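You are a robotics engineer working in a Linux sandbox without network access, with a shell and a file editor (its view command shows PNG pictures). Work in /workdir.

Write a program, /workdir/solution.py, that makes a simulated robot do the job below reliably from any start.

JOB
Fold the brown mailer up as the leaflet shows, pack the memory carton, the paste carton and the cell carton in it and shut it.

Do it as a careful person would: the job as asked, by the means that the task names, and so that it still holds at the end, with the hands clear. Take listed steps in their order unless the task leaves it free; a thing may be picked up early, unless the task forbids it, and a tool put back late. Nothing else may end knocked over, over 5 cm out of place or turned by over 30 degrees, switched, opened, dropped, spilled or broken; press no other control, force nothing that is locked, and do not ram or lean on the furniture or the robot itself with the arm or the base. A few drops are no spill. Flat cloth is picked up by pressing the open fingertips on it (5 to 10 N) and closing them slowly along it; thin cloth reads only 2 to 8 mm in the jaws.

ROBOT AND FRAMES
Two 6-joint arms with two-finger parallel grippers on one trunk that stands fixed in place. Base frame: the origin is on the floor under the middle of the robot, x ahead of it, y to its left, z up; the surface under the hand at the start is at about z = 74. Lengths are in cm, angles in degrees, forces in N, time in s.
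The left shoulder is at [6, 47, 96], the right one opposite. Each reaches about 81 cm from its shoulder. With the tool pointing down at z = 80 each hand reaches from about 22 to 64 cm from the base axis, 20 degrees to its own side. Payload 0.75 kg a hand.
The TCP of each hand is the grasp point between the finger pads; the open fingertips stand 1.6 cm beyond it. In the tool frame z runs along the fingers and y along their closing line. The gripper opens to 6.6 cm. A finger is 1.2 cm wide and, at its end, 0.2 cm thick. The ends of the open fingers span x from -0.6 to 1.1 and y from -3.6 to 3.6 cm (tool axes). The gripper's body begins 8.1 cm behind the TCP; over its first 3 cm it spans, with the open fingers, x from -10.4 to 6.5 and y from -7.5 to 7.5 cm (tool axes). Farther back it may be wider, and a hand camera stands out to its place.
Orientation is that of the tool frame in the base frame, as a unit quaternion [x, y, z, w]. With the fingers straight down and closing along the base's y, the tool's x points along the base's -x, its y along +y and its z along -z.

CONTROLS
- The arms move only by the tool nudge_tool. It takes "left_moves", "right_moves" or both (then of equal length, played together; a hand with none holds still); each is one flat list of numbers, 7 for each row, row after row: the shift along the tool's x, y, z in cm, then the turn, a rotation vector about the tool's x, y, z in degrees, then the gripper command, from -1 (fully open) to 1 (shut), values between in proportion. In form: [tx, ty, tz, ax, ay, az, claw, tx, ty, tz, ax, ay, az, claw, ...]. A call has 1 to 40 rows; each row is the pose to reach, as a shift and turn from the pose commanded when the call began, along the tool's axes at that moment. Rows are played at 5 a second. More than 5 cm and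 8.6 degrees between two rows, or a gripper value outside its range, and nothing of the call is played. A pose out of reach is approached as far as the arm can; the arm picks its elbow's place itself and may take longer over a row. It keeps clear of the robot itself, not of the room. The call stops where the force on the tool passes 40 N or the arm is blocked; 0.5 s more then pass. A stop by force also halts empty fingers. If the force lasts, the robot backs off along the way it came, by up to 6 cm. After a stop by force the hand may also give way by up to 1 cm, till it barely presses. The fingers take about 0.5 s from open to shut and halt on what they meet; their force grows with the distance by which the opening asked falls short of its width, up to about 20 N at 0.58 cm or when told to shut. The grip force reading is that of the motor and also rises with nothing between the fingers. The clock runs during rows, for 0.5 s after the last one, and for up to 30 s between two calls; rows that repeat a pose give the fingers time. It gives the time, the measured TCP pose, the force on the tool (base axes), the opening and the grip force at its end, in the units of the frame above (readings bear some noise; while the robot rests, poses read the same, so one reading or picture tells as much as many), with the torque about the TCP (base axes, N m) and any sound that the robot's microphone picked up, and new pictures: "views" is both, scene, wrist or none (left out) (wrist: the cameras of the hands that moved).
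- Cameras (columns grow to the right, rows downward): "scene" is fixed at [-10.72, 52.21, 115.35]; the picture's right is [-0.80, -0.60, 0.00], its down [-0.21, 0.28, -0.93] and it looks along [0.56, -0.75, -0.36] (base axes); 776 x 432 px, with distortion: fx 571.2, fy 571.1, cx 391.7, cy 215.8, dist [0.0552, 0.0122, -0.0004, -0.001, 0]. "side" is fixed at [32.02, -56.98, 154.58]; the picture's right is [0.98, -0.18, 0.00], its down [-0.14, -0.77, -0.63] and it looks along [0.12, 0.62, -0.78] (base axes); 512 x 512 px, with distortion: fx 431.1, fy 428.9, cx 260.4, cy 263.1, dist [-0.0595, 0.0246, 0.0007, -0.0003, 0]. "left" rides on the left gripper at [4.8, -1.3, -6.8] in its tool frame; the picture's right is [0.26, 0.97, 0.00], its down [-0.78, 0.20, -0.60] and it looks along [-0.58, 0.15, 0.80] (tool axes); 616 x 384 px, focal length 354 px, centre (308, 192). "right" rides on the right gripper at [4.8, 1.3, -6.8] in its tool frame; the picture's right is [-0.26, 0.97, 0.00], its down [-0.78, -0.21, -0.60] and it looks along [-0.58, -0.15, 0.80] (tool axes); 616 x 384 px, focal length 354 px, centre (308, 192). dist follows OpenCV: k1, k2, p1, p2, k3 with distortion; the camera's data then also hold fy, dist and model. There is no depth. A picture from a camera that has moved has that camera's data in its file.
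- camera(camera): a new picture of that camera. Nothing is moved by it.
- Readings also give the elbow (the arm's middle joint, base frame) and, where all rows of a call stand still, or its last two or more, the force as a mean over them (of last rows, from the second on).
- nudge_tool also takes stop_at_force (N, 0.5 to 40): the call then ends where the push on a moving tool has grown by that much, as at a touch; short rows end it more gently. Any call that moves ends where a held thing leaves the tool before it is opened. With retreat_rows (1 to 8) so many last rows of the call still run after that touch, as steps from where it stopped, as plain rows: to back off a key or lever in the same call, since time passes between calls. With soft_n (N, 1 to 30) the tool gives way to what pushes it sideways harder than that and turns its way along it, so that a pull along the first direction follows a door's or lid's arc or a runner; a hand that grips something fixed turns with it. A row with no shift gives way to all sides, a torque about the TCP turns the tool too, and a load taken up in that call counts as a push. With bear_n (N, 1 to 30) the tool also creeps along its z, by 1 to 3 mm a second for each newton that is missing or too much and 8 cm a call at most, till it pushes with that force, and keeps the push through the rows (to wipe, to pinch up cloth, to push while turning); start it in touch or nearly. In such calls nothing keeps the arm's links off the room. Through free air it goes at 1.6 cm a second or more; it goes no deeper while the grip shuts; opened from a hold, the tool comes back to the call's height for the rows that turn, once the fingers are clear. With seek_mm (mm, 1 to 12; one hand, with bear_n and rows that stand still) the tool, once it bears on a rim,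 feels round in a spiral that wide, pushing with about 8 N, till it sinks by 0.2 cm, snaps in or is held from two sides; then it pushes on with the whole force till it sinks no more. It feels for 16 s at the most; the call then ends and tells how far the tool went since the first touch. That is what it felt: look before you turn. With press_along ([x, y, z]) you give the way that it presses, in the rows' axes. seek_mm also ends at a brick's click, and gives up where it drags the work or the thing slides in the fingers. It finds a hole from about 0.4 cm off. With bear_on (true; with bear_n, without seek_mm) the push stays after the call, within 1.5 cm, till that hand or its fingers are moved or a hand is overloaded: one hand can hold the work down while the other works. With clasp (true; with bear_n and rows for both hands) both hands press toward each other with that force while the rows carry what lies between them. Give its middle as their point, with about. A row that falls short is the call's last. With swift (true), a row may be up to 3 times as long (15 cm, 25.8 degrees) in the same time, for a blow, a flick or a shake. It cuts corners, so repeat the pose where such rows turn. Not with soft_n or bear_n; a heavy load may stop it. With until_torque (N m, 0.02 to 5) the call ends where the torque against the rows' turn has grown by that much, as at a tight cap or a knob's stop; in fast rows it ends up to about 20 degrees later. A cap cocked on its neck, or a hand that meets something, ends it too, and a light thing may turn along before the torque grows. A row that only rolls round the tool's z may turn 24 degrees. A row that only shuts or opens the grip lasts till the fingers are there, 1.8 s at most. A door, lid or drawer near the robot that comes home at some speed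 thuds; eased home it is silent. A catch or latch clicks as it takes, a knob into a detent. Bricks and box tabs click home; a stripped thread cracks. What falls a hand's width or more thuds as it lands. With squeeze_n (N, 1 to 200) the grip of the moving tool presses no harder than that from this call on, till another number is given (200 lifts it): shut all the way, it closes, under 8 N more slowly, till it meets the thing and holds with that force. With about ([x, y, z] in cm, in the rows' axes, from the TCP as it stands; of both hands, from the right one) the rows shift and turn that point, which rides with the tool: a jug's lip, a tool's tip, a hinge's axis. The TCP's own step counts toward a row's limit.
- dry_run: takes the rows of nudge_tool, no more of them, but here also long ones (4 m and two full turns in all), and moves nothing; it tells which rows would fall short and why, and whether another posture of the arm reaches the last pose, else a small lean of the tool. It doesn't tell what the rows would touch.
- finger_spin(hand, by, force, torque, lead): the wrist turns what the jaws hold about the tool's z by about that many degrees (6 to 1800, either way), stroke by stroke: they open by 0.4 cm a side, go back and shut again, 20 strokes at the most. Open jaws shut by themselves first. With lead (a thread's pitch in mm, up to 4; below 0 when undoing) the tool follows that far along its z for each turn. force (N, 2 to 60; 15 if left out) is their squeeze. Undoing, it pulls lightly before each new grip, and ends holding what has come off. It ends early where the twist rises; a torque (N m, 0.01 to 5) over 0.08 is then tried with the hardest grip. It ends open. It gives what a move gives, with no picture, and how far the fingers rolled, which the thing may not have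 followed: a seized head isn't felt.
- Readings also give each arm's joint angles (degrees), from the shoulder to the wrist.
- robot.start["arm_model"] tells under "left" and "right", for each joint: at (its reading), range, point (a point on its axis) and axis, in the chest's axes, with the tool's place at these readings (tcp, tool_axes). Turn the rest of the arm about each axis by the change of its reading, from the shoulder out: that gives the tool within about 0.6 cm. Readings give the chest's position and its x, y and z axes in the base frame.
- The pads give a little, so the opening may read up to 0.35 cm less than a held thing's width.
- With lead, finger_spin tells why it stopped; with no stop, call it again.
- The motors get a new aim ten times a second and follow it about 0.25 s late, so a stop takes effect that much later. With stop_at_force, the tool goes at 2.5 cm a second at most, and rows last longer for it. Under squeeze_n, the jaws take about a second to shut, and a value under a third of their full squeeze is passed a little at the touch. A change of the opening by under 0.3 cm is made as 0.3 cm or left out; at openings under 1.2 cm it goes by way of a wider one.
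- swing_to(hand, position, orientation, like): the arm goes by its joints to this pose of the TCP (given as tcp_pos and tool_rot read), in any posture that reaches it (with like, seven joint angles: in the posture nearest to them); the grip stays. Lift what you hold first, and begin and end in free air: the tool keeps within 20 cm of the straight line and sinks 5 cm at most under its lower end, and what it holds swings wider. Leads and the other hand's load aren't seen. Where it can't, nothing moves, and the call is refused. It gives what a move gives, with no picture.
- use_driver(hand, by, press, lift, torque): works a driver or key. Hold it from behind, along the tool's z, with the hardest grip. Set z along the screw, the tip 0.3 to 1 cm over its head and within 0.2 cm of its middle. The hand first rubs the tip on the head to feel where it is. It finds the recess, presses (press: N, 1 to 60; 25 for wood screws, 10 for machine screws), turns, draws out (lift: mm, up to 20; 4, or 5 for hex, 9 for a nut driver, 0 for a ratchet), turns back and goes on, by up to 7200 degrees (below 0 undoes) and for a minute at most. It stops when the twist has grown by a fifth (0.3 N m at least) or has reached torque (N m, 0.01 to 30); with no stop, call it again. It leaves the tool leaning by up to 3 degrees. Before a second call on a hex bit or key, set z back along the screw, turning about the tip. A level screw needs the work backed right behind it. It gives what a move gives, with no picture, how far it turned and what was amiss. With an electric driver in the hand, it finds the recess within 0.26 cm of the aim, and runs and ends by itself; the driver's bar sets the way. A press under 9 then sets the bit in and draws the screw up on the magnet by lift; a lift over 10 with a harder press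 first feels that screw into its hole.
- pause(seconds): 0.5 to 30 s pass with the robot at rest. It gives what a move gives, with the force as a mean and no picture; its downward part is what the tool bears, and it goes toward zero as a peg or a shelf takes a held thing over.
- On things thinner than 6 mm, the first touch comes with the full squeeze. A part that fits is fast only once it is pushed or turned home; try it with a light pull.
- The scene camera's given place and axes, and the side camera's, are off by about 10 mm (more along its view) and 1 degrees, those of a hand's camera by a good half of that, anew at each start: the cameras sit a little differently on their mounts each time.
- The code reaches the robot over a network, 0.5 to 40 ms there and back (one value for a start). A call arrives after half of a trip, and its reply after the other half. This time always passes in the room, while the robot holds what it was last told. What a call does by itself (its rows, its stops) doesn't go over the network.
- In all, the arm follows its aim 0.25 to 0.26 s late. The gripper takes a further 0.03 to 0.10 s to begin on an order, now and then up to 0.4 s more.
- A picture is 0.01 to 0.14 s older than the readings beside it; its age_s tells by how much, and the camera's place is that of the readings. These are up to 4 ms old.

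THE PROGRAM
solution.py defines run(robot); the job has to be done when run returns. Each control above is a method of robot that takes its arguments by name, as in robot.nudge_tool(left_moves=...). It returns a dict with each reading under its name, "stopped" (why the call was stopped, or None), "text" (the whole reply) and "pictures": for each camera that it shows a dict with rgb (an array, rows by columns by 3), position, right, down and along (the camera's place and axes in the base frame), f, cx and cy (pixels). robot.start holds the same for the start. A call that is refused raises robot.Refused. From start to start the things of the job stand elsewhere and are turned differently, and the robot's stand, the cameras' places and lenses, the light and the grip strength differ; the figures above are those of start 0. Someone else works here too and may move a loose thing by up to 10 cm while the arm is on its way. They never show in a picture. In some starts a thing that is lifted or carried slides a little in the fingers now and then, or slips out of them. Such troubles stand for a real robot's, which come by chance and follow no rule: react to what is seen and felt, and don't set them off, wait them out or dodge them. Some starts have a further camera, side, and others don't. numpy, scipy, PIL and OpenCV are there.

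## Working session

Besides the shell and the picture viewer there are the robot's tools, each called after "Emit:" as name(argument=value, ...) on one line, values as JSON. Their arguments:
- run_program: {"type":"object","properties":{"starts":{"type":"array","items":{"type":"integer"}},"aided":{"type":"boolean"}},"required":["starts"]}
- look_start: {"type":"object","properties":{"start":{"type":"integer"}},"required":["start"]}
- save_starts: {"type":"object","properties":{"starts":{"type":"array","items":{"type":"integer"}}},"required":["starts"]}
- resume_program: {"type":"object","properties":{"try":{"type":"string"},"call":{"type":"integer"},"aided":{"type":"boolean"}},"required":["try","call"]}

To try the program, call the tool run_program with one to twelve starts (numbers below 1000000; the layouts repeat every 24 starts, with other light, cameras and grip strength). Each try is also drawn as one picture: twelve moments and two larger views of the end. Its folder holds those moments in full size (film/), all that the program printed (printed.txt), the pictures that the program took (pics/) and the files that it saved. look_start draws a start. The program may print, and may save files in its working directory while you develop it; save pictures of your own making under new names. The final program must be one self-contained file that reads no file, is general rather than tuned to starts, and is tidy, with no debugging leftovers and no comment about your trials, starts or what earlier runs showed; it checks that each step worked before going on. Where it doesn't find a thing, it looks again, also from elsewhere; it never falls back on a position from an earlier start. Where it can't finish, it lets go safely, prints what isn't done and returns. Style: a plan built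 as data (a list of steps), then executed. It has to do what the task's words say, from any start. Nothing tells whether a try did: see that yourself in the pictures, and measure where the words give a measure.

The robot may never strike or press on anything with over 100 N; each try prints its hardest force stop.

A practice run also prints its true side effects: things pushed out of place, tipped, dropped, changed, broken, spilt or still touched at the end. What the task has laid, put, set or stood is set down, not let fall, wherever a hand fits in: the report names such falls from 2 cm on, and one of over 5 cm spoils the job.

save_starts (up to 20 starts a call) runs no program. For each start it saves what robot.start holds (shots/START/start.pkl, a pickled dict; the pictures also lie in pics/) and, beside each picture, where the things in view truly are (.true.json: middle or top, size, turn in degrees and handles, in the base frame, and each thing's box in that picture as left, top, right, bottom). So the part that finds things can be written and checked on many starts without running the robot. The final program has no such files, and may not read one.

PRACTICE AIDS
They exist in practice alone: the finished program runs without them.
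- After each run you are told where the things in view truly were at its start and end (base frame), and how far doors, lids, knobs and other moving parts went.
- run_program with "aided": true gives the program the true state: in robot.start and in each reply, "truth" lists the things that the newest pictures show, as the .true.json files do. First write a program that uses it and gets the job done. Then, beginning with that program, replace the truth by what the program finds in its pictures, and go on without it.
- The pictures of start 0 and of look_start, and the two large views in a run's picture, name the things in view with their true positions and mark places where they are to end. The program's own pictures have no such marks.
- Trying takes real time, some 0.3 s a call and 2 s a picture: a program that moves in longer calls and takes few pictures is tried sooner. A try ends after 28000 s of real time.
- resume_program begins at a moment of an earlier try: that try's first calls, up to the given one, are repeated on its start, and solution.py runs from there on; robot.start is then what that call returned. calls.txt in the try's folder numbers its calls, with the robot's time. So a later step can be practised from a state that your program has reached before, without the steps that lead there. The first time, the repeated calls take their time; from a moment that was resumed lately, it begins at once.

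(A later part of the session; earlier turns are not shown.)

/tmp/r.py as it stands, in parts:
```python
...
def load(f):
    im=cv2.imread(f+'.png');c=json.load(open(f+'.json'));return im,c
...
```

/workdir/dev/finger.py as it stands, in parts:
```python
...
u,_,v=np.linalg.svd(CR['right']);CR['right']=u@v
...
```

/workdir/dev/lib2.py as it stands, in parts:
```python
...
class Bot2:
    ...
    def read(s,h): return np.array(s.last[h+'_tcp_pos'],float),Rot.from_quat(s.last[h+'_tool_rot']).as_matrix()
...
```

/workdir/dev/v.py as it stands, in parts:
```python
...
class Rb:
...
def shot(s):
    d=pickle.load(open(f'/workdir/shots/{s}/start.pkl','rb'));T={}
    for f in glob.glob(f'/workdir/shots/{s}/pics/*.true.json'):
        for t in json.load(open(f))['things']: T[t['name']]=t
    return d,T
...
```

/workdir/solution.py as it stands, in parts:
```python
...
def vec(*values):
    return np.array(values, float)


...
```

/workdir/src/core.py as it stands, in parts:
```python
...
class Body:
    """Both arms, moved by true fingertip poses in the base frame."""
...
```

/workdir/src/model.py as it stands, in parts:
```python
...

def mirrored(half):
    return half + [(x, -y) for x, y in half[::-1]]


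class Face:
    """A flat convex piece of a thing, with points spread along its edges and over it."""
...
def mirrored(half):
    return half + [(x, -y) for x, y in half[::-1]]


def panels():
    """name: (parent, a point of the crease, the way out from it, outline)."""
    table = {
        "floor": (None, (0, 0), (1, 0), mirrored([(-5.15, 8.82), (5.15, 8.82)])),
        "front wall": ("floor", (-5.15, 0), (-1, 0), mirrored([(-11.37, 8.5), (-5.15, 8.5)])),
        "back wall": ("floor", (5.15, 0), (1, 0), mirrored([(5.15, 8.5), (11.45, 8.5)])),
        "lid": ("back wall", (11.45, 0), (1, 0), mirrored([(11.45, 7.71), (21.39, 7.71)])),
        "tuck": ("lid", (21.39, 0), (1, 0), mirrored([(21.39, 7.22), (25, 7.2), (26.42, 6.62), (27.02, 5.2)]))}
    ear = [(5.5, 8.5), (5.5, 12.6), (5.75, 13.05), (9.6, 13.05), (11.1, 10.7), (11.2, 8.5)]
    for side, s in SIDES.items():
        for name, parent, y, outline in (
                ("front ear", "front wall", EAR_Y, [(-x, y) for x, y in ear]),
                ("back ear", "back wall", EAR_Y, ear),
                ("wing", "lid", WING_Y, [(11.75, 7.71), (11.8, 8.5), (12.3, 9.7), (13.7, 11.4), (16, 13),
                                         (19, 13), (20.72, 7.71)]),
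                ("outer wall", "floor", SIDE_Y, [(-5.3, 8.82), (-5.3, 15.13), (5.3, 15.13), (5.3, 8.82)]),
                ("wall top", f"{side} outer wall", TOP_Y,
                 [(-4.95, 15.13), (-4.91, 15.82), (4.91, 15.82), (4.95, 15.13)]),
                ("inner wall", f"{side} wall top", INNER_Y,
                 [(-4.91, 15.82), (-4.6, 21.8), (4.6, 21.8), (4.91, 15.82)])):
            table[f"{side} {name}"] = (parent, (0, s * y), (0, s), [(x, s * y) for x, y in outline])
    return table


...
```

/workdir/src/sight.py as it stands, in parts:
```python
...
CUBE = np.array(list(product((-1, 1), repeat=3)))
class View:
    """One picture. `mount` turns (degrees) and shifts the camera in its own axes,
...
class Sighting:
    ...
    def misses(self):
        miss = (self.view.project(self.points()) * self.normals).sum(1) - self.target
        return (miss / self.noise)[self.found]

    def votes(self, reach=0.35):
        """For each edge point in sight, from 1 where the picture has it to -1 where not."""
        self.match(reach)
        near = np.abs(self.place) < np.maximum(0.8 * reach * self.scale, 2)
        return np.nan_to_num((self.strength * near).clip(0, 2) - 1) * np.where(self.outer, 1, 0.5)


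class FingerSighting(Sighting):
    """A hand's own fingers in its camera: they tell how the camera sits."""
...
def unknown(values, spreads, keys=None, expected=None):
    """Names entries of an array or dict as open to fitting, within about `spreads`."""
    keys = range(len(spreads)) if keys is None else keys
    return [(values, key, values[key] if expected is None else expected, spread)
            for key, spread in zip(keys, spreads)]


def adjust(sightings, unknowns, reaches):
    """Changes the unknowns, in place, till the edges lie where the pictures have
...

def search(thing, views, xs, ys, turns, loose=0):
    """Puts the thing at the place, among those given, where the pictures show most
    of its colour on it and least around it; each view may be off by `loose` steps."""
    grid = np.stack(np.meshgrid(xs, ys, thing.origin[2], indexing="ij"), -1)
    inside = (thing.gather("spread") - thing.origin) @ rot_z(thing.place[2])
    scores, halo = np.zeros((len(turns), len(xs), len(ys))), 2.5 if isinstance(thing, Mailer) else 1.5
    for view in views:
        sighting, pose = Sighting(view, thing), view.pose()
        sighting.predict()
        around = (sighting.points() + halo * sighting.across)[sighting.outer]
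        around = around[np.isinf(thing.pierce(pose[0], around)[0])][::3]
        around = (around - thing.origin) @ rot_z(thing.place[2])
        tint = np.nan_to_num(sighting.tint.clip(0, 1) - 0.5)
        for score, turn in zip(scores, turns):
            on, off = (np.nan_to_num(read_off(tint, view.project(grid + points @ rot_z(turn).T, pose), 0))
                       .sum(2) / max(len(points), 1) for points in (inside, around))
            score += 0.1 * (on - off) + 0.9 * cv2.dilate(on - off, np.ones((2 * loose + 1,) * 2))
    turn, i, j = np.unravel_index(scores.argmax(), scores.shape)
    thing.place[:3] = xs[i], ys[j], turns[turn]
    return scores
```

```bash
cd /workdir && cat dev/h.py dev/v.py dev/x.sh dev/fake2.py dev/q.py /tmp/t.py
```

```text
# ---- dev harness
import pickle,sys,os
np.set_printoptions(precision=1,suppress=True,linewidth=200)
OFF20=dict(right=[-0.06,0.44,-0.73,-0.64,3.42,1.66],left=[-0.46,-0.27,0.13,2.31,1.77,3.69])
SHIFT20=dict(right=vec(.58,.27,0),left=vec(.99,.28,0))
LOG=[]
class DevBody(Body):
    def __init__(s,robot,cal20=True):
        s.T={};s.n=0
        Body.__init__(s,robot)
        if cal20:
            for h,a in s.arms.items(): a.offset=vec(*OFF20[h]);a.shift=SHIFT20[h];a.restart()
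        s.note(robot.start);s.mark()
    def note(s,r):
        Body.note(s,r);s.truth(r)
    def truth(s,r):
        for t in r.get('truth',[]): s.T[t['name'].replace('brown mailer ','')]=t
    def mark(s):
        LOG.append(dict(n=s.n,t=s.reply['time_s'],T=dict(s.T),r={k:v for k,v in s.reply.items() if k not in('pictures','truth')},
            arms={h:dict(command=a.command,goal=dict(a.goal.__dict__),drift=a.drift) for h,a in s.arms.items()}))
    def send(s,plan,sq):
        s.n+=1
        try: Body.send(s,plan,sq)
        except Stopped as e: print(f'#{s.n} STOP',str(e)[:70]);raise
        finally: s.mark()
    def resume(s,run,n):
        L=pickle.load(open(f'/workdir/runs/{run}/log.pkl','rb'));t=s.reply['time_s']
        e=min(L[::-1],key=lambda e:abs(e['t']-t));T=dict(s.T);s.T=dict(e['T']);s.T.update(T);s.n=n
        for h,a in s.arms.items(): d=e['arms'][h];a.command=d['command'];a.goal=Hand(**d['goal']);a.drift=d['drift']
        LOG[:]=[f for f in L if f['t']<=e['t']]
    def cam(s,c):
        r=s.robot.camera(camera=c);s.n+=1;s.truth(r);s.reply['time_s']=r.get('time_s',s.reply['time_s']);s.mark();return r
    def wait(s,t):
        s.note(s.robot.pause(seconds=t));s.n+=1;s.mark()
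    def assume(s,x,y,th):
        if type(s.robot).__name__=='Fake': s.T['brown mailer'].update(centre=[x,y,74.15],yaw=th-90)
    def fresh(s,n,t):
        old=s.__dict__.setdefault('said',{});new=abs(old.get(n,0)-t['now'])>1.5
        if new: old[n]=t['now']
        return new
    def pose(s):
        m=s.T['brown mailer'];return vec(*m['centre'][:2],74.),m['yaw']+90
    def say(s,label='',*hs):
        m=s.T['brown mailer'];o,th=s.pose();M=rot_z(th)
        sh=lambda n:''.join(w[0] for w in n.split()).upper().replace('LW','Lw') if 0 else ''.join(w[0] for w in n.split()).upper()
        out=f"#{s.n} {label} M{m['centre'][0]},{m['centre'][1]},{m['centre'][2]-74.15:.1f},{th:.0f},t{m['tilt']} "+' '.join(f"{sh(n)}={t['now']:.0f}" for n,t in sorted(s.T.items()) if 'now' in t and s.fresh(n,t))
        for h in hs:
            a=s[h];out+=f" |{h[0]} {M.T@(a.goal.tip-o)} e{M.T@(a.now(a.goal.finger).tip-a.goal.tip)} w{a.width:.1f}"
        print(out,*[l for l in s.reply['text'].split('\n') if 'sound' in l or 'hear' in l or 'click' in l])
class Fr:
    "mailer frame, mirrored for side -1"
    def __init__(f,o,th,s=1): f.o=o;f.M=rot_z(th)@np.diag([1,s,1]);f.s=s
    def __call__(f,p,axes,width=0.,finger=0,push=(0,0,0),shut=False):
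        return Hand(f.o+f.M@vec(*p),f.M@axes@np.diag([1,f.s,1]),width,finger*f.s,f.M@vec(*push),shut)
def run(robot):
    b=DevBody(robot)
    try: job(b)
    except Failed as e: print('FAILED',e);b.say('fail','left','right')
    finally: pickle.dump(LOG,open('log.pkl','wb'))
def mailer(b):
    o,th=b.pose();return Mailer(o[0],o[1],th,{n.replace('lid wing','wing').replace('tuck flap','tuck'):t['now'] for n,t in b.T.items() if 'now' in t})
def crease(m,name,x):
    parent,c,out,_=PANELS[name];R,o=m.frame(parent);G=Fr(o+R@vec(x,c[1],0),0);G.M=R@np.diag([1,out[1],1]);G.s=out[1];return G
# offline vision harness
import pickle,json,glob,sys,time,os
for f in('core','model','sight'): exec(compile(open(f'/workdir/src/{f}.py').read(),f,'exec'))
np.set_printoptions(precision=2,suppress=True,linewidth=200)
class Rb:
    def __init__(s,d): s.start=d
def shot(s):
    d=pickle.load(open(f'/workdir/shots/{s}/start.pkl','rb'));T={}
    for f in glob.glob(f'/workdir/shots/{s}/pics/*.true.json'):
        for t in json.load(open(f))['things']: T[t['name']]=t
    return d,T
def overlay(*S,scale=1):
    v=S[0].view;im=v.picture['rgb'][:,:,::-1].copy();im[v.masked]=im[v.masked]*.7+(40,0,40)
    im=cv2.resize(im,None,fx=scale,fy=scale,interpolation=cv2.INTER_CUBIC if scale>1 else cv2.INTER_AREA)
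    for s in S:
        vt=s.votes()
        for p,k,o,st in zip(s.pixels,vt,s.outer,s.strength):
            if np.abs(p).max()<3000: cv2.circle(im,tuple(((p+.5)*scale).astype(int)),1 if scale<1 else 2,(255,0,0) if np.isnan(st) else ((0,255,0) if o else (0,255,255)) if k>0 else (0,0,255),-1)
    return im
def tile(ims,n,out='/tmp/m.png'):
    H=max(i.shape[0] for i in ims);W=max(i.shape[1] for i in ims);ims=[cv2.copyMakeBorder(i,0,H-i.shape[0],0,W-i.shape[1],0) for i in ims]
    while len(ims)%n: ims.append(np.zeros_like(ims[0]))
    cv2.imwrite(out,np.vstack([np.hstack(ims[i:i+n]) for i in range(0,len(ims),n)]))
#!/bin/bash
cd /workdir; cat src/core.py src/model.py dev/h.py dev/ops.py "$1" > solution.py
import sys,pickle,json,glob,os,numpy as np
from scipy.spatial.transform import Rotation as Rot
G={};exec(open('/workdir/solution.py').read(),G);exec(open('/workdir/dev/clear.py').read(),G)
from scipy.spatial import cKDTree
class Fake:
    class Refused(Exception): pass
    def __init__(s,n,run=None,call=None):
        s.start=pickle.load(open(f'/workdir/shots/{n}/start.pkl','rb'));T={}
        for f in glob.glob(f'/workdir/shots/{n}/pics/*.true.json'):
            for t in json.load(open(f))['things']: T[t['name']]=t
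        s.start['truth']=list(T.values())
        s.c={h:(np.array(s.start[h+'_tcp_pos']),Rot.from_quat(s.start[h+'_tool_rot']).as_matrix()) for h in('left','right')}
        if run:
            L=pickle.load(open(glob.glob(f'/workdir/runs/{run}*/log.pkl')[0],'rb'));e=[e for e in L if e['n']==call][-1]
            s.start.update(e['r']);s.start['truth']=list(e['T'].values());s.c={h:e['arms'][h]['command'] for h in s.c}
        s.d=dict(s.start);s.q={h:G['inverse'](h,*s.c[h]) for h in s.c}
    def nudge_tool(s,**k):
        path={h:[(*s.c[h],s.d[h+'_grip_width'])] for h in s.c}
        for h in s.c:
            if h+'_moves' not in k: continue
            r=np.array(k[h+'_moves']).reshape(-1,7);p0,R0=s.c[h];assert len(r)<=40;w_=set()
            for w in r:
                p=p0+R0@w[:3];R=R0@Rot.from_rotvec(w[3:6],degrees=True).as_matrix();q=G['inverse'](h,p,R)
                if (abs(q[4])<8 or np.abs(q-s.q[h]).max()>30) and 'q' not in w_: print('FAKE WARN',h,p,q);w_.add('q')
                s.q[h]=q;path[h].append((p,R,3.3*(1-w[6])))
            s.c[h]=(p,R);s.d[h+'_tcp_pos']=list(p);s.d[h+'_tool_rot']=list(Rot.from_matrix(R).as_quat());s.d[h+'_grip_width']=max(3.3*(1-w[6]),5.9 if 'squeeze_n' in k else 0)
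        worst=(9,)
        for i in range(1,max(map(len,path.values())),2):
            P={}
            for h,v in path.items():
                p,R,w=v[min(i,len(v)-1)];g=G['Hand'](p,R,w);P[h]=G['gparts'](h,g.moved(g.lever))
            d,j=cKDTree(np.vstack(list(P['left'].values()))).query(np.vstack(list(P['right'].values())));nm=lambda h,i:[k for k,v in P[h].items() for _ in v][i]
            worst=min(worst,(round(d.min(),1),nm('left',j[d.argmin()]),nm('right',d.argmin()),i))
        if worst[0]<3: print('FAKE ARMS',*worst)
        return dict(s.d,text='',stopped=None)
    def camera(s,**k): return dict(s.d)
    def pause(s,**k): return dict(s.d)
os.chdir('/tmp');a=sys.argv
G['run'](Fake(int(a[1]),*((a[2],int(a[3])) if len(a)>2 else ())))
for f in('src/core','src/model','dev/h','dev/ops','dev/clear'): exec(open(f'/workdir/{f}.py').read())
def Q(h,hand):
    q=inverse(h,hand.tcp,hand.axes);return None if q is None else q.round().astype(int)
ST=pickle.load(open('/workdir/shots/20/start.pkl','rb'));ARM={s:Arm(s,ST) for s in SIDES}
def E(h,*hands): return round(float(ARM[h].ease(hands)),1)
exec(open('/workdir/dev/v.py').read())
X=pickle.load(open('/workdir/dev/mounts.pkl','rb'))
for s in range(24):
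    d,T=shot(s);b=Body(Rb(d));M={c:np.zeros(6) for c in d['pictures']};t0=time.time();o=[]
    V={c:View(c,p,b,M[c]) for c,p in d['pictures'].items()}
    for i,h in enumerate(('left','right')):
        f=FingerSighting(V[h]);adjust([f],unknown(M[h],[.4]*3+[.5]*3),(4,3,2,1,.5,.3,.2))
        cam=b[h].read[1].T@V[h].given[1];o.append((np.abs(cam@M[h][3:]-X[2*s+i][3:]).max().round(2),f.found.mean().round(2),f.misses().std().round(2)))
    V={c:View(c,p,b,M[c]) for c,p in d['pictures'].items() if c!='side'}
    tu=np.arange(-180,180,8.);t1=time.time();m=Mailer((42,-15,0));sc=search(m,V.values(),np.arange(26,66,2.),np.arange(-46,16,2.),tu,2);t=T['brown mailer']
    sc=sc.max((1,2));print(s,np.array(o).ravel(),sc.max().round(2),sc[abs(wrap(tu-m.place[2]))>40].max().round(2),m.place[:2]-t['centre'][:2],wrap(m.place[2]-t['yaw']-90))
```

View /workdir/start0/pics/000_scene.png

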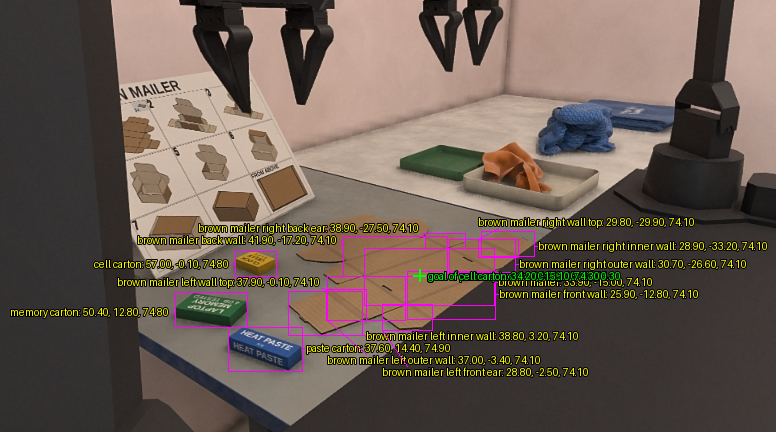

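```bash
cd /workdir && cat dev/maps.py dev/finger.py dev/mont.py dev/lg.py; ls runs; ls runs/061_start20 runs/061_start20/pics | head -40; python3 - <<'E'
import pickle
d=pickle.load(open('/workdir/shots/20/start.pkl','rb'))
print([k for k in d]);print({k:(v if k!='rgb' else v.shape) for k,v in d['pictures']['scene'].items()});print({k:(v if k!='rgb' else v.shape) for k,v in d['pictures']['left'].items()})
E
```

```text
import sys,json,glob;sys.path.insert(0,'/workdir/dev')
from flat import *
def proj(p,P):
    R=np.array([p['right'],p['down'],p['along']]).T;q=(P-A(*p['position']))@R;z=q[...,2];x=q[...,0]/np.maximum(z,1e-3);y=q[...,1]/np.maximum(z,1e-3)
    if 'dist' in p:
        k=p['dist'];r=x*x+y*y;f=1+k[0]*r+k[1]*r*r;x,y=x*f,y*f
    return np.stack([x*p['f']+p['cx'],y*p.get('fy',p['f'])+p['cy']],-1),z
ims=[];S=3.0
for s in range(24):
    d=pickle.load(open(f'/workdir/shots/{s}/start.pkl','rb'));T={}
    for f in glob.glob(f'/workdir/shots/{s}/pics/*.true.json'):
        for t in json.load(open(f))['things']: T[t['name']]=t
    g=np.mgrid[85:5:-1/S,35:-65:-1/S];P=np.stack([g[0],g[1],74+0*g[0]],-1);out=np.zeros(P.shape,np.uint8);best=np.zeros(P.shape[:2])
    for c in('scene','side','left','right'):
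        if c not in d['pictures']: continue
        p=d['pictures'][c];uv,z=proj(p,P);im=cv2.remap(p['rgb'],uv[...,0].astype('f4'),uv[...,1].astype('f4'),1);l=im.mean(2)
        w=(z>0)*(l>1)*np.where(l>62,{'scene':2,'side':3,'left':4,'right':5}[c],.5);m=w>best;out[m]=im[m];best[m]=w[m]
    out=out[...,::-1].copy();px=lambda p:(int((35-p[1])*S),int((85-p[0])*S))
    m=T['brown mailer'];M=Rz(np.radians(m['yaw']+90));H=np.array(HALF+[(x,-y) for x,y in HALF[::-1]])@M[:2,:2].T+m['centre'][:2]
    cv2.polylines(out,[np.array([px(h) for h in H])],True,(0,255,255),1)
    for n,c in(('memory',(0,255,0)),('paste',(255,0,0)),('cell',(0,0,255))):
        if n+' carton' in T: cv2.circle(out,px(T[n+' carton']['centre']),4,c,-1)
    cv2.drawMarker(out,px((40,0)),(255,0,255),0,10,1);cv2.putText(out,str(s),(3,16),0,.6,(255,255,255),2)
    ims.append(out);print(s,m['centre'][:2],(m['yaw']+90+180)%360-180,[T[n+' carton']['centre'][:2] if n+' carton' in T else None for n in('memory','paste','cell')],'side' in d['pictures'])
cv2.imwrite('/tmp/m.png',np.vstack([np.hstack(ims[i:i+6]) for i in range(0,24,6)]))
import sys,glob;sys.path.insert(0,'/workdir/dev')
from lib1 import *
from scipy.optimize import least_squares
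from scipy.ndimage import map_coordinates as mc
CR={'right':np.array([[-.2559,-.7756,-.577],[.9667,-.2053,-.1528],[0,-.597,.8022]])}
u,_,v=np.linalg.svd(CR['right']);CR['right']=u@v
CR['left']=np.diag([1,-1,1])@CR['right']@np.diag([-1,1,1])
CP={'right':A(4.77,1.29,-6.78),'left':A(4.77,-1.29,-6.78)}
def edges(g,w):
    x0,x1,zt,t,xa,xb,T,ya,y0=g;P=[];D=[];I=[]
    for s in(1,-1):
        for a,b,n in(((x1,t,zt),(xb,T,-2),14),((x0,y0,zt),(xa,ya,-2),14),((x0,y0,zt),(x1,y0,zt),6)):
            a=A(*a);b=A(*b);u=np.linspace(.05,1,n) if n>6 else np.linspace(.15,.85,n)
            p=a+u[:,None]*(b-a);p[:,1]=s*(p[:,1]+w/2);P.append(p);D.append(np.tile((b-a)*[1,s,1],(n,1)));I.append(np.tile([0.25,s*(w/2+.3),-.5],(n,1)))
    return np.vstack(P),np.vstack(D),np.vstack(I)
def pr(h,x,P,pic):
    q=(P-CP[h]-x[3:])@(Rot.from_rotvec(x[:3],degrees=True).as_matrix()@CR[h]);return q[:,:2]/q[:,2:]*pic['f']+[pic['cx'],pic['cy']]
def normals(h,x,g,w,pic):
    P,D,I=edges(g,w);uv=pr(h,x,P,pic);t=pr(h,x,P+D*.01,pic)-uv;n=np.c_[t[:,1],-t[:,0]];n/=np.linalg.norm(n,axis=1)[:,None]
    return P,uv,n*np.sign(((uv-pr(h,x,I,pic))*n).sum(1))[:,None]
def fit(h,pic,w,g,x=None):
    l=np.log(cv2.GaussianBlur(pic['rgb'].astype(np.float32).mean(2),(0,0),.7)+25)
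    rads=(25,15,8,4,3) if x is None else (4,3)
    if x is None:
        best=-9;ls=cv2.GaussianBlur(l,(0,0),3)
        for d in np.mgrid[-1:1.01:.2,-1:1.01:.2,-1:1.01:.33].reshape(3,-1).T:
            xx=np.r_[0,0,0,d];P,uv,n=normals(h,xx,g,w,pic);f=lambda p:mc(ls,p[:,::-1].T,order=1,mode='nearest')
            sc=np.clip(f(uv+7*n)-f(uv-7*n),-.5,.5).mean()
            if sc>best: best,x=sc,xx
        rads=(10,6,4,3)
    for rad in rads:
        P,uv,n=normals(h,x,g,w,pic);s=np.arange(-rad-2,rad+2.01,.5);G=uv[:,None]+n[:,None]*s[None,:,None]
        v=np.exp(mc(l,[G[...,1],G[...,0]],order=1,cval=np.nan));gr=np.nan_to_num((v[:,4:]-v[:,:-4])/v[:,:-4].min(1,keepdims=True));ss=s[2:-2]
        k=gr.argmax(1);gm=gr.max(1);wt=np.clip(gr-.6*gm[:,None],0,None)*(abs(ss[None]-ss[k][:,None])<3);d=(wt*ss).sum(1)/(wt.sum(1)+1e-9);ok=gm>.2;tg=uv+n*d[:,None]
        r=least_squares(lambda x:np.r_[((pr(h,x,P,pic)-tg)*n).sum(1)[ok]*2,x[:3]/.4,x[3:]/.4],x,loss='soft_l1');x=r.x
    return x,ok,tg,n,((pr(h,x,P,pic)-tg)*n).sum(1)
if __name__=='__main__':
    S=[]
    for s in range(24):
        d=pickle.load(open(f'/workdir/shots/{s}/start.pkl','rb'))
        for h in SG: S.append((h,d['pictures'][h],6.6))
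    g=A(-.25,.75,1.6,.1,-1.3,1.9,1.3,.2,0);X=[None]*len(S)
    for it in range(3):
        F=[fit(h,p,w,g,x) for (h,p,w),x in zip(S,X)];X=[f[0] for f in F]
        def res(z):
            P=edges(z[:9],6.6)[0];o=[]
            for i,((h,p,w),f) in enumerate(zip(S,F)):
                x=z[9+6*i:15+6*i];o+=[((pr(h,x,P,p)-f[2])*f[3]).sum(1)[f[1]]*2,x[:3]/.4,x[3:]/.4]
            return np.concatenate(o+[z[8:9]*100])
        z=least_squares(res,np.r_[g,np.concatenate(X)],x_scale='jac',max_nfev=6).x;g=z[:9];X=list(z[9:].reshape(-1,6))
        print(g,np.std(X,0),np.mean(X,0))
    F=[fit(h,p,w,g) for (h,p,w) in S]
    print(np.array([np.r_[np.std(f[4][f[1]]),f[1].sum()] for f in F]).T);print(np.abs(np.array([f[0] for f in F])-X).max(0));print(F[40][0],F[41][0],S[40][0])
    print(np.nanmedian([np.where(f[1],f[4],np.nan) for f in F],0))
import sys,cv2,numpy as np,os
def mont(files,out,n=2,scale=1.0,rot=False):
    ims=[]
    if os.path.exists(out): os.remove(out)
    files=[f for f in files if os.path.exists(f)]
    for f in files:
        im=cv2.imread(f)
        if rot and ('left' in os.path.basename(f) or 'right' in os.path.basename(f)): im=im[::-1,::-1].copy()
        im=cv2.resize(im,None,fx=scale,fy=scale,interpolation=cv2.INTER_CUBIC if scale>1 else cv2.INTER_AREA)
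        cv2.putText(im,os.path.basename(f)[:-4],(5,16),0,0.5,(0,255,255),1)
        ims.append(im)
    H=max(i.shape[0] for i in ims);W=max(i.shape[1] for i in ims)
    ims=[cv2.copyMakeBorder(i,0,H-i.shape[0],0,W-i.shape[1],0) for i in ims]
    while len(ims)%n: ims.append(np.zeros_like(ims[0]))
    cv2.imwrite(out,np.vstack([np.hstack(ims[i:i+n]) for i in range(0,len(ims),n)]))
if __name__=='__main__':
    mont(sys.argv[3:],'/tmp/m.png',int(sys.argv[1]),float(sys.argv[2]),True)
import pickle,sys,numpy as np
L=pickle.load(open(f'/workdir/runs/{sys.argv[1]}/log.pkl','rb'));a,c=int(sys.argv[2]),int(sys.argv[3]);h=sys.argv[4] if len(sys.argv)>4 else 'right'
for e in L:
    if a<=e['n']<=c:
        r=e['r'];print(e['n'],r['time_s'],'w',r[h+'_grip_width'],'g',r[h+'_gripper_force'],'F',r[h+'_wrist_force'],[l[:90] for l in r['text'].split('\n') if not l.startswith(('left_','right_','time','chest'))][:3])
003_start6
004_start6
005_start8
006_start8
007_start20
008_start20
009_start20
010_start20
011_start20
012_start20
013_start20
014_start20
015_start20
016_start20
017_start20
018_start20
019_start20
020_start20
021_start20
022_start20
023_start20
024_start20
025_start20
026_start20
027_start20
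028_start20
029_start20
030_start20
031_start20
032_start20
033_start20
034_start20
035_start20
036_start20
037_start20
038_start20
039_start20
040_start20
041_start20
042_start20
043_start20
044_start20
045_start20
046_start20
047_start20
048_start20
049_start20
050_start20
051_start20
052_start20
053_start20
054_start20
055_start20
056_start20
057_start20
058_start20
059_start20
060_start20
061_start20
runs/061_start20:
calls.txt
film
film.png
log.pkl
pics
printed.txt
solution.py

runs/061_start20/pics:
308_scene.json
308_scene.png
310_scene.json
310_scene.png
313_scene.json
313_scene.png
314_right.json
314_right.png
318_left.json
318_left.png
319_right.json
319_right.png
320_scene.json
320_scene.png
['stopped', 'text', 'time_s', 'left_tcp_pos', 'left_tool_rot', 'left_wrist_force', 'left_wrist_torque', 'left_grip_width', 'left_gripper_force', 'left_joint angles', 'left_elbow', 'right_tcp_pos', 'right_tool_rot', 'right_wrist_force', 'right_wrist_torque', 'right_grip_width', 'right_gripper_force', 'right_joint angles', 'right_elbow', 'chest position', 'chest axes', 'pictures', 'arm_model']
{'position': array([ 21.78, -75.47, 113.76]), 'right': array([ 0.9616, -0.2746,  0.    ]), 'down': array([-0.0901, -0.3157, -0.9446]), 'along': array([ 0.2594,  0.9083, -0.3283]), 'f': 571.2, 'cx': 391.7, 'cy': 215.8, 'fy': 571.1, 'dist': array([ 0.0552,  0.0122, -0.0004, -0.001 ,  0.    ]), 'model': 'radial', 'age_s': 0.067, 'rgb': (432, 776, 3)}
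{'position': array([ 33.1 ,  22.45, 111.69]), 'right': array([-0.2539,  0.9672,  0.0098]), 'down': array([0.7837, 0.1997, 0.5882]), 'along': array([ 0.567 ,  0.157 , -0.8086]), 'f': 354.4, 'cx': 308.0, 'cy': 192.0, 'age_s': 0.093, 'rgb': (384, 616, 3)}
```

```bash
cd /workdir && python3 dev/maps.py && cp /tmp/m.png /tmp/maps.png
```

```text
0 [33.9, -15.0] -15.0 [[50.4, 12.8], [37.6, 14.4], [57.0, -0.1]] True
1 [43.4, -10.5] -39.0 [[35.7, 13.8], [42.3, 14.1], [62.2, 12.4]] True
2 [34.8, -22.5] -1.0 [[36.5, 15.2], [40.3, 4.2], [53.6, 3.8]] True
3 [41.8, -16.0] -147.0 [[35.2, 18.8], [58.5, 9.2], [46.0, 19.9]] True
4 [40.5, -23.2] -9.0 [[37.0, 11.1], [47.3, 9.4], [57.4, 3.4]] True
5 [40.8, -9.3] -83.0 [[60.7, 5.8], [38.6, 7.6], [47.5, 10.9]] True
6 [37.9, -13.3] -18.0 [[40.0, 20.3], [57.8, 10.0], [49.0, 12.3]] True
7 [37.2, -32.1] 10.0 [[27.0, 2.5], [38.1, -2.0], [55.1, -9.4]] True
8 [37.8, -13.6] 5.0 [[38.1, 17.8], [49.8, 16.1], [64.2, 16.3]] True
9 [45.4, -26.7] -7.0 [[30.1, 1.6], [41.4, 2.6], [50.4, 9.8]] True
10 [46.0, -24.5] -74.0 [[61.0, 12.3], [46.4, 11.6], [47.5, 1.3]] True
11 [45.0, -25.1] -63.0 [[25.7, -5.9], [36.5, 3.0], [48.9, -0.4]] True
12 [41.9, -22.4] -5.0 [[41.4, 11.7], [55.4, 4.1], [51.9, 14.2]] True
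13 [34.8, -31.0] -9.0 [[36.7, -1.4], [55.8, -3.4], [46.1, -6.4]] True
14 [36.5, -20.7] -17.0 [[55.8, 7.4], [32.6, 12.8], [44.5, 12.0]] True
15 [41.4, -34.8] 81.0 [[55.9, -1.8], [37.5, 3.6], [25.9, -9.2]] True
16 [45.2, -9.4] -121.0 [[37.0, 24.3], [32.1, 13.5], [57.6, 15.1]] True
17 [42.1, -22.7] 10.0 [[35.8, 12.0], [51.5, 11.0], [50.1, -2.4]] True
18 [35.2, -33.4] -64.0 [[30.4, -6.1], [38.1, 3.7], [55.1, -6.4]] True
19 [51.7, -24.4] -127.0 [[53.4, 5.1], [38.9, 13.2], [30.7, 5.0]] True
20 [34.5, -7.5] -13.0 [[42.7, 19.2], [67.5, 13.2], [48.7, 9.3]] True
21 [37.4, -30.7] 12.0 [[28.0, -1.7], [51.2, -3.7], [59.6, -4.8]] True
22 [54.2, -21.3] -120.0 [[50.5, -0.1], [46.5, 9.6], [58.7, 13.4]] True
23 [34.5, -32.5] 43.0 [[31.2, -0.6], [43.3, -6.1], [57.6, -6.8]] True
```

View /tmp/maps.png

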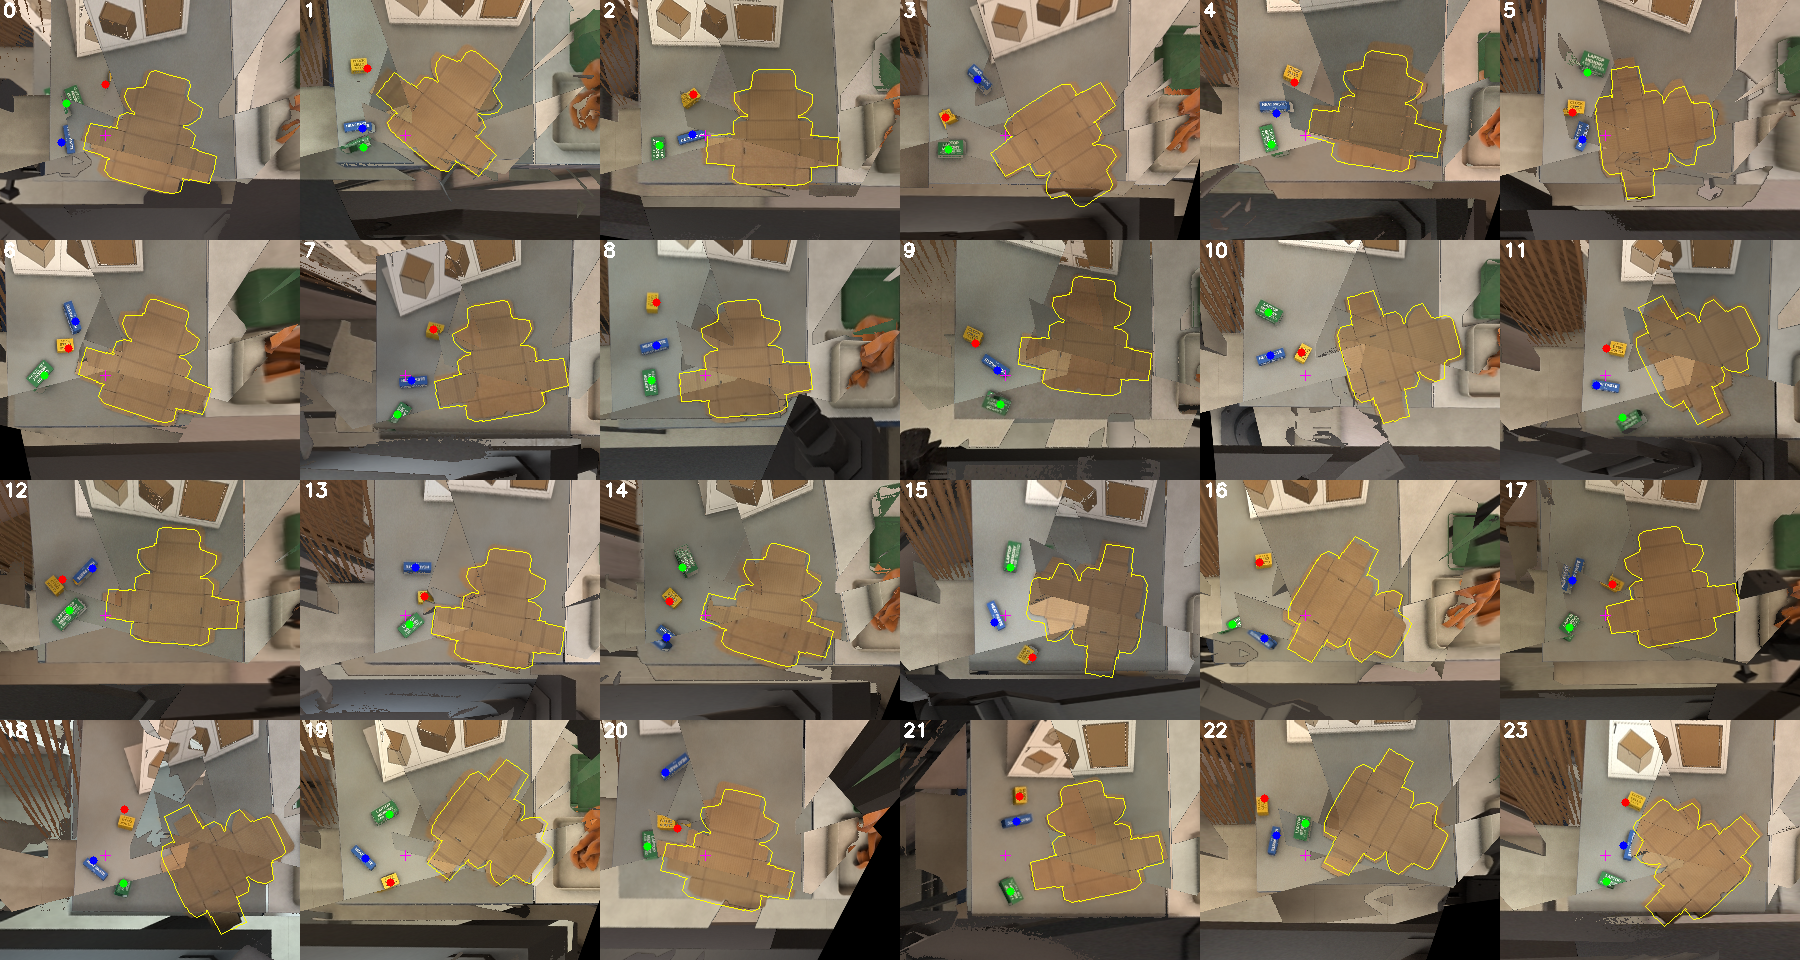

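```bash
cd /workdir && python3 - <<'E'
import re
s=open('src/model.py').read()
s=s.replace('''def mirrored(half):
    return half + [(x, -y) for x, y in half[::-1]]


def panels''','def panels')
open('src/model.py','w').write(s)
s=open('src/sight.py').read()
s=s.replace('''def search(thing''','''def agreement(sightings):
    return sum(sighting.votes().sum() for sighting in sightings)


def adjust_from(starts, sightings, unknowns, reaches):
    """Adjusts from each of several starts, given as changes of the first unknowns,
    and keeps what agrees best with the pictures."""
    def put(numbers):
        for (values, key, *_), number in zip(unknowns, numbers):
            values[key] = number

    first, results = vec(*(values[key] for values, key, *_ in unknowns)), []
    for start in starts:
        put(first + np.pad(start, (0, len(first) - len(start))))
        adjust(sightings, unknowns, reaches)
        results.append((agreement(sightings), [values[key] for values, key, *_ in unknowns]))
    put(max(results)[1])


def search(thing''')
open('src/sight.py','w').write(s)
E
cat > /tmp/t.py <<'E'
exec(open('/workdir/dev/v.py').read())
X=pickle.load(open('/workdir/dev/mounts.pkl','rb'))
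for s in range(24):
    d,T=shot(s);b=Body(Rb(d));M={c:np.zeros(6) for c in d['pictures']};t0=time.time();o=[]
    V={c:View(c,p,b,M[c]) for c,p in d['pictures'].items()}
    for i,h in enumerate(('left','right')):
        f=FingerSighting(V[h]);adjust_from(0.5*CUBE,[f],unknown(M[h],[.5]*3+[.4]*3,(3,4,5,0,1,2),0),(3,2,1,1,.5,.3,.2))
        cam=b[h].read[1].T@V[h].given[1];o.append((np.abs(cam@M[h][3:]-X[2*s+i][3:]).max().round(2),f.votes().mean().round(2),f.misses().std().round(2)))
    print(s,np.array(o).ravel(),round(time.time()-t0,1))
E
python3 /tmp/t.py
```

```text
0 [0.1  0.81 1.2  0.14 0.96 0.57] 1.0
1 [0.04 0.99 1.17 0.19 1.   0.74] 0.9
2 [0.14 0.89 0.79 0.25 0.98 1.88] 0.9
3 [0.2  0.76 1.23 0.07 1.   0.39] 0.9
4 [0.13 0.96 0.26 0.1  0.97 0.65] 0.9
5 [0.15 0.91 0.5  0.03 0.98 0.47] 0.9
6 [0.17 0.96 0.78 0.06 0.94 0.9 ] 1.0
7 [0.07 0.8  0.71 0.09 0.97 0.89] 1.0
8 [0.1  0.97 0.23 0.09 0.96 0.48] 0.9
9 [0.11 0.95 0.76 0.79 0.66 2.15] 0.9
10 [0.09 0.95 0.8  0.06 0.88 1.3 ] 1.0
11 [0.11 0.89 0.54 0.09 0.87 0.31] 0.9
12 [0.2  0.88 1.86 0.1  0.99 1.  ] 0.9
13 [0.13 0.94 0.54 0.12 0.99 0.97] 1.1
14 [0.28 0.81 2.83 0.04 0.99 0.82] 1.0
15 [0.04 0.93 0.52 0.04 0.96 0.23] 1.0
16 [0.34 0.98 0.49 0.08 0.97 0.62] 0.9
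17 [0.05 0.97 0.81 0.05 0.98 0.45] 0.9
18 [0.44 0.94 0.42 0.07 0.96 0.46] 1.2
19 [0.11 0.89 0.79 0.06 0.99 0.71] 0.9
20 [0.11 0.94 0.48 0.03 0.97 0.53] 1.0
21 [0.1  0.72 0.78 0.09 0.97 0.79] 0.9
22 [0.3  0.99 0.31 0.2  0.95 0.71] 0.9
23 [0.12 0.97 0.48 0.12 0.96 0.75] 0.9
```

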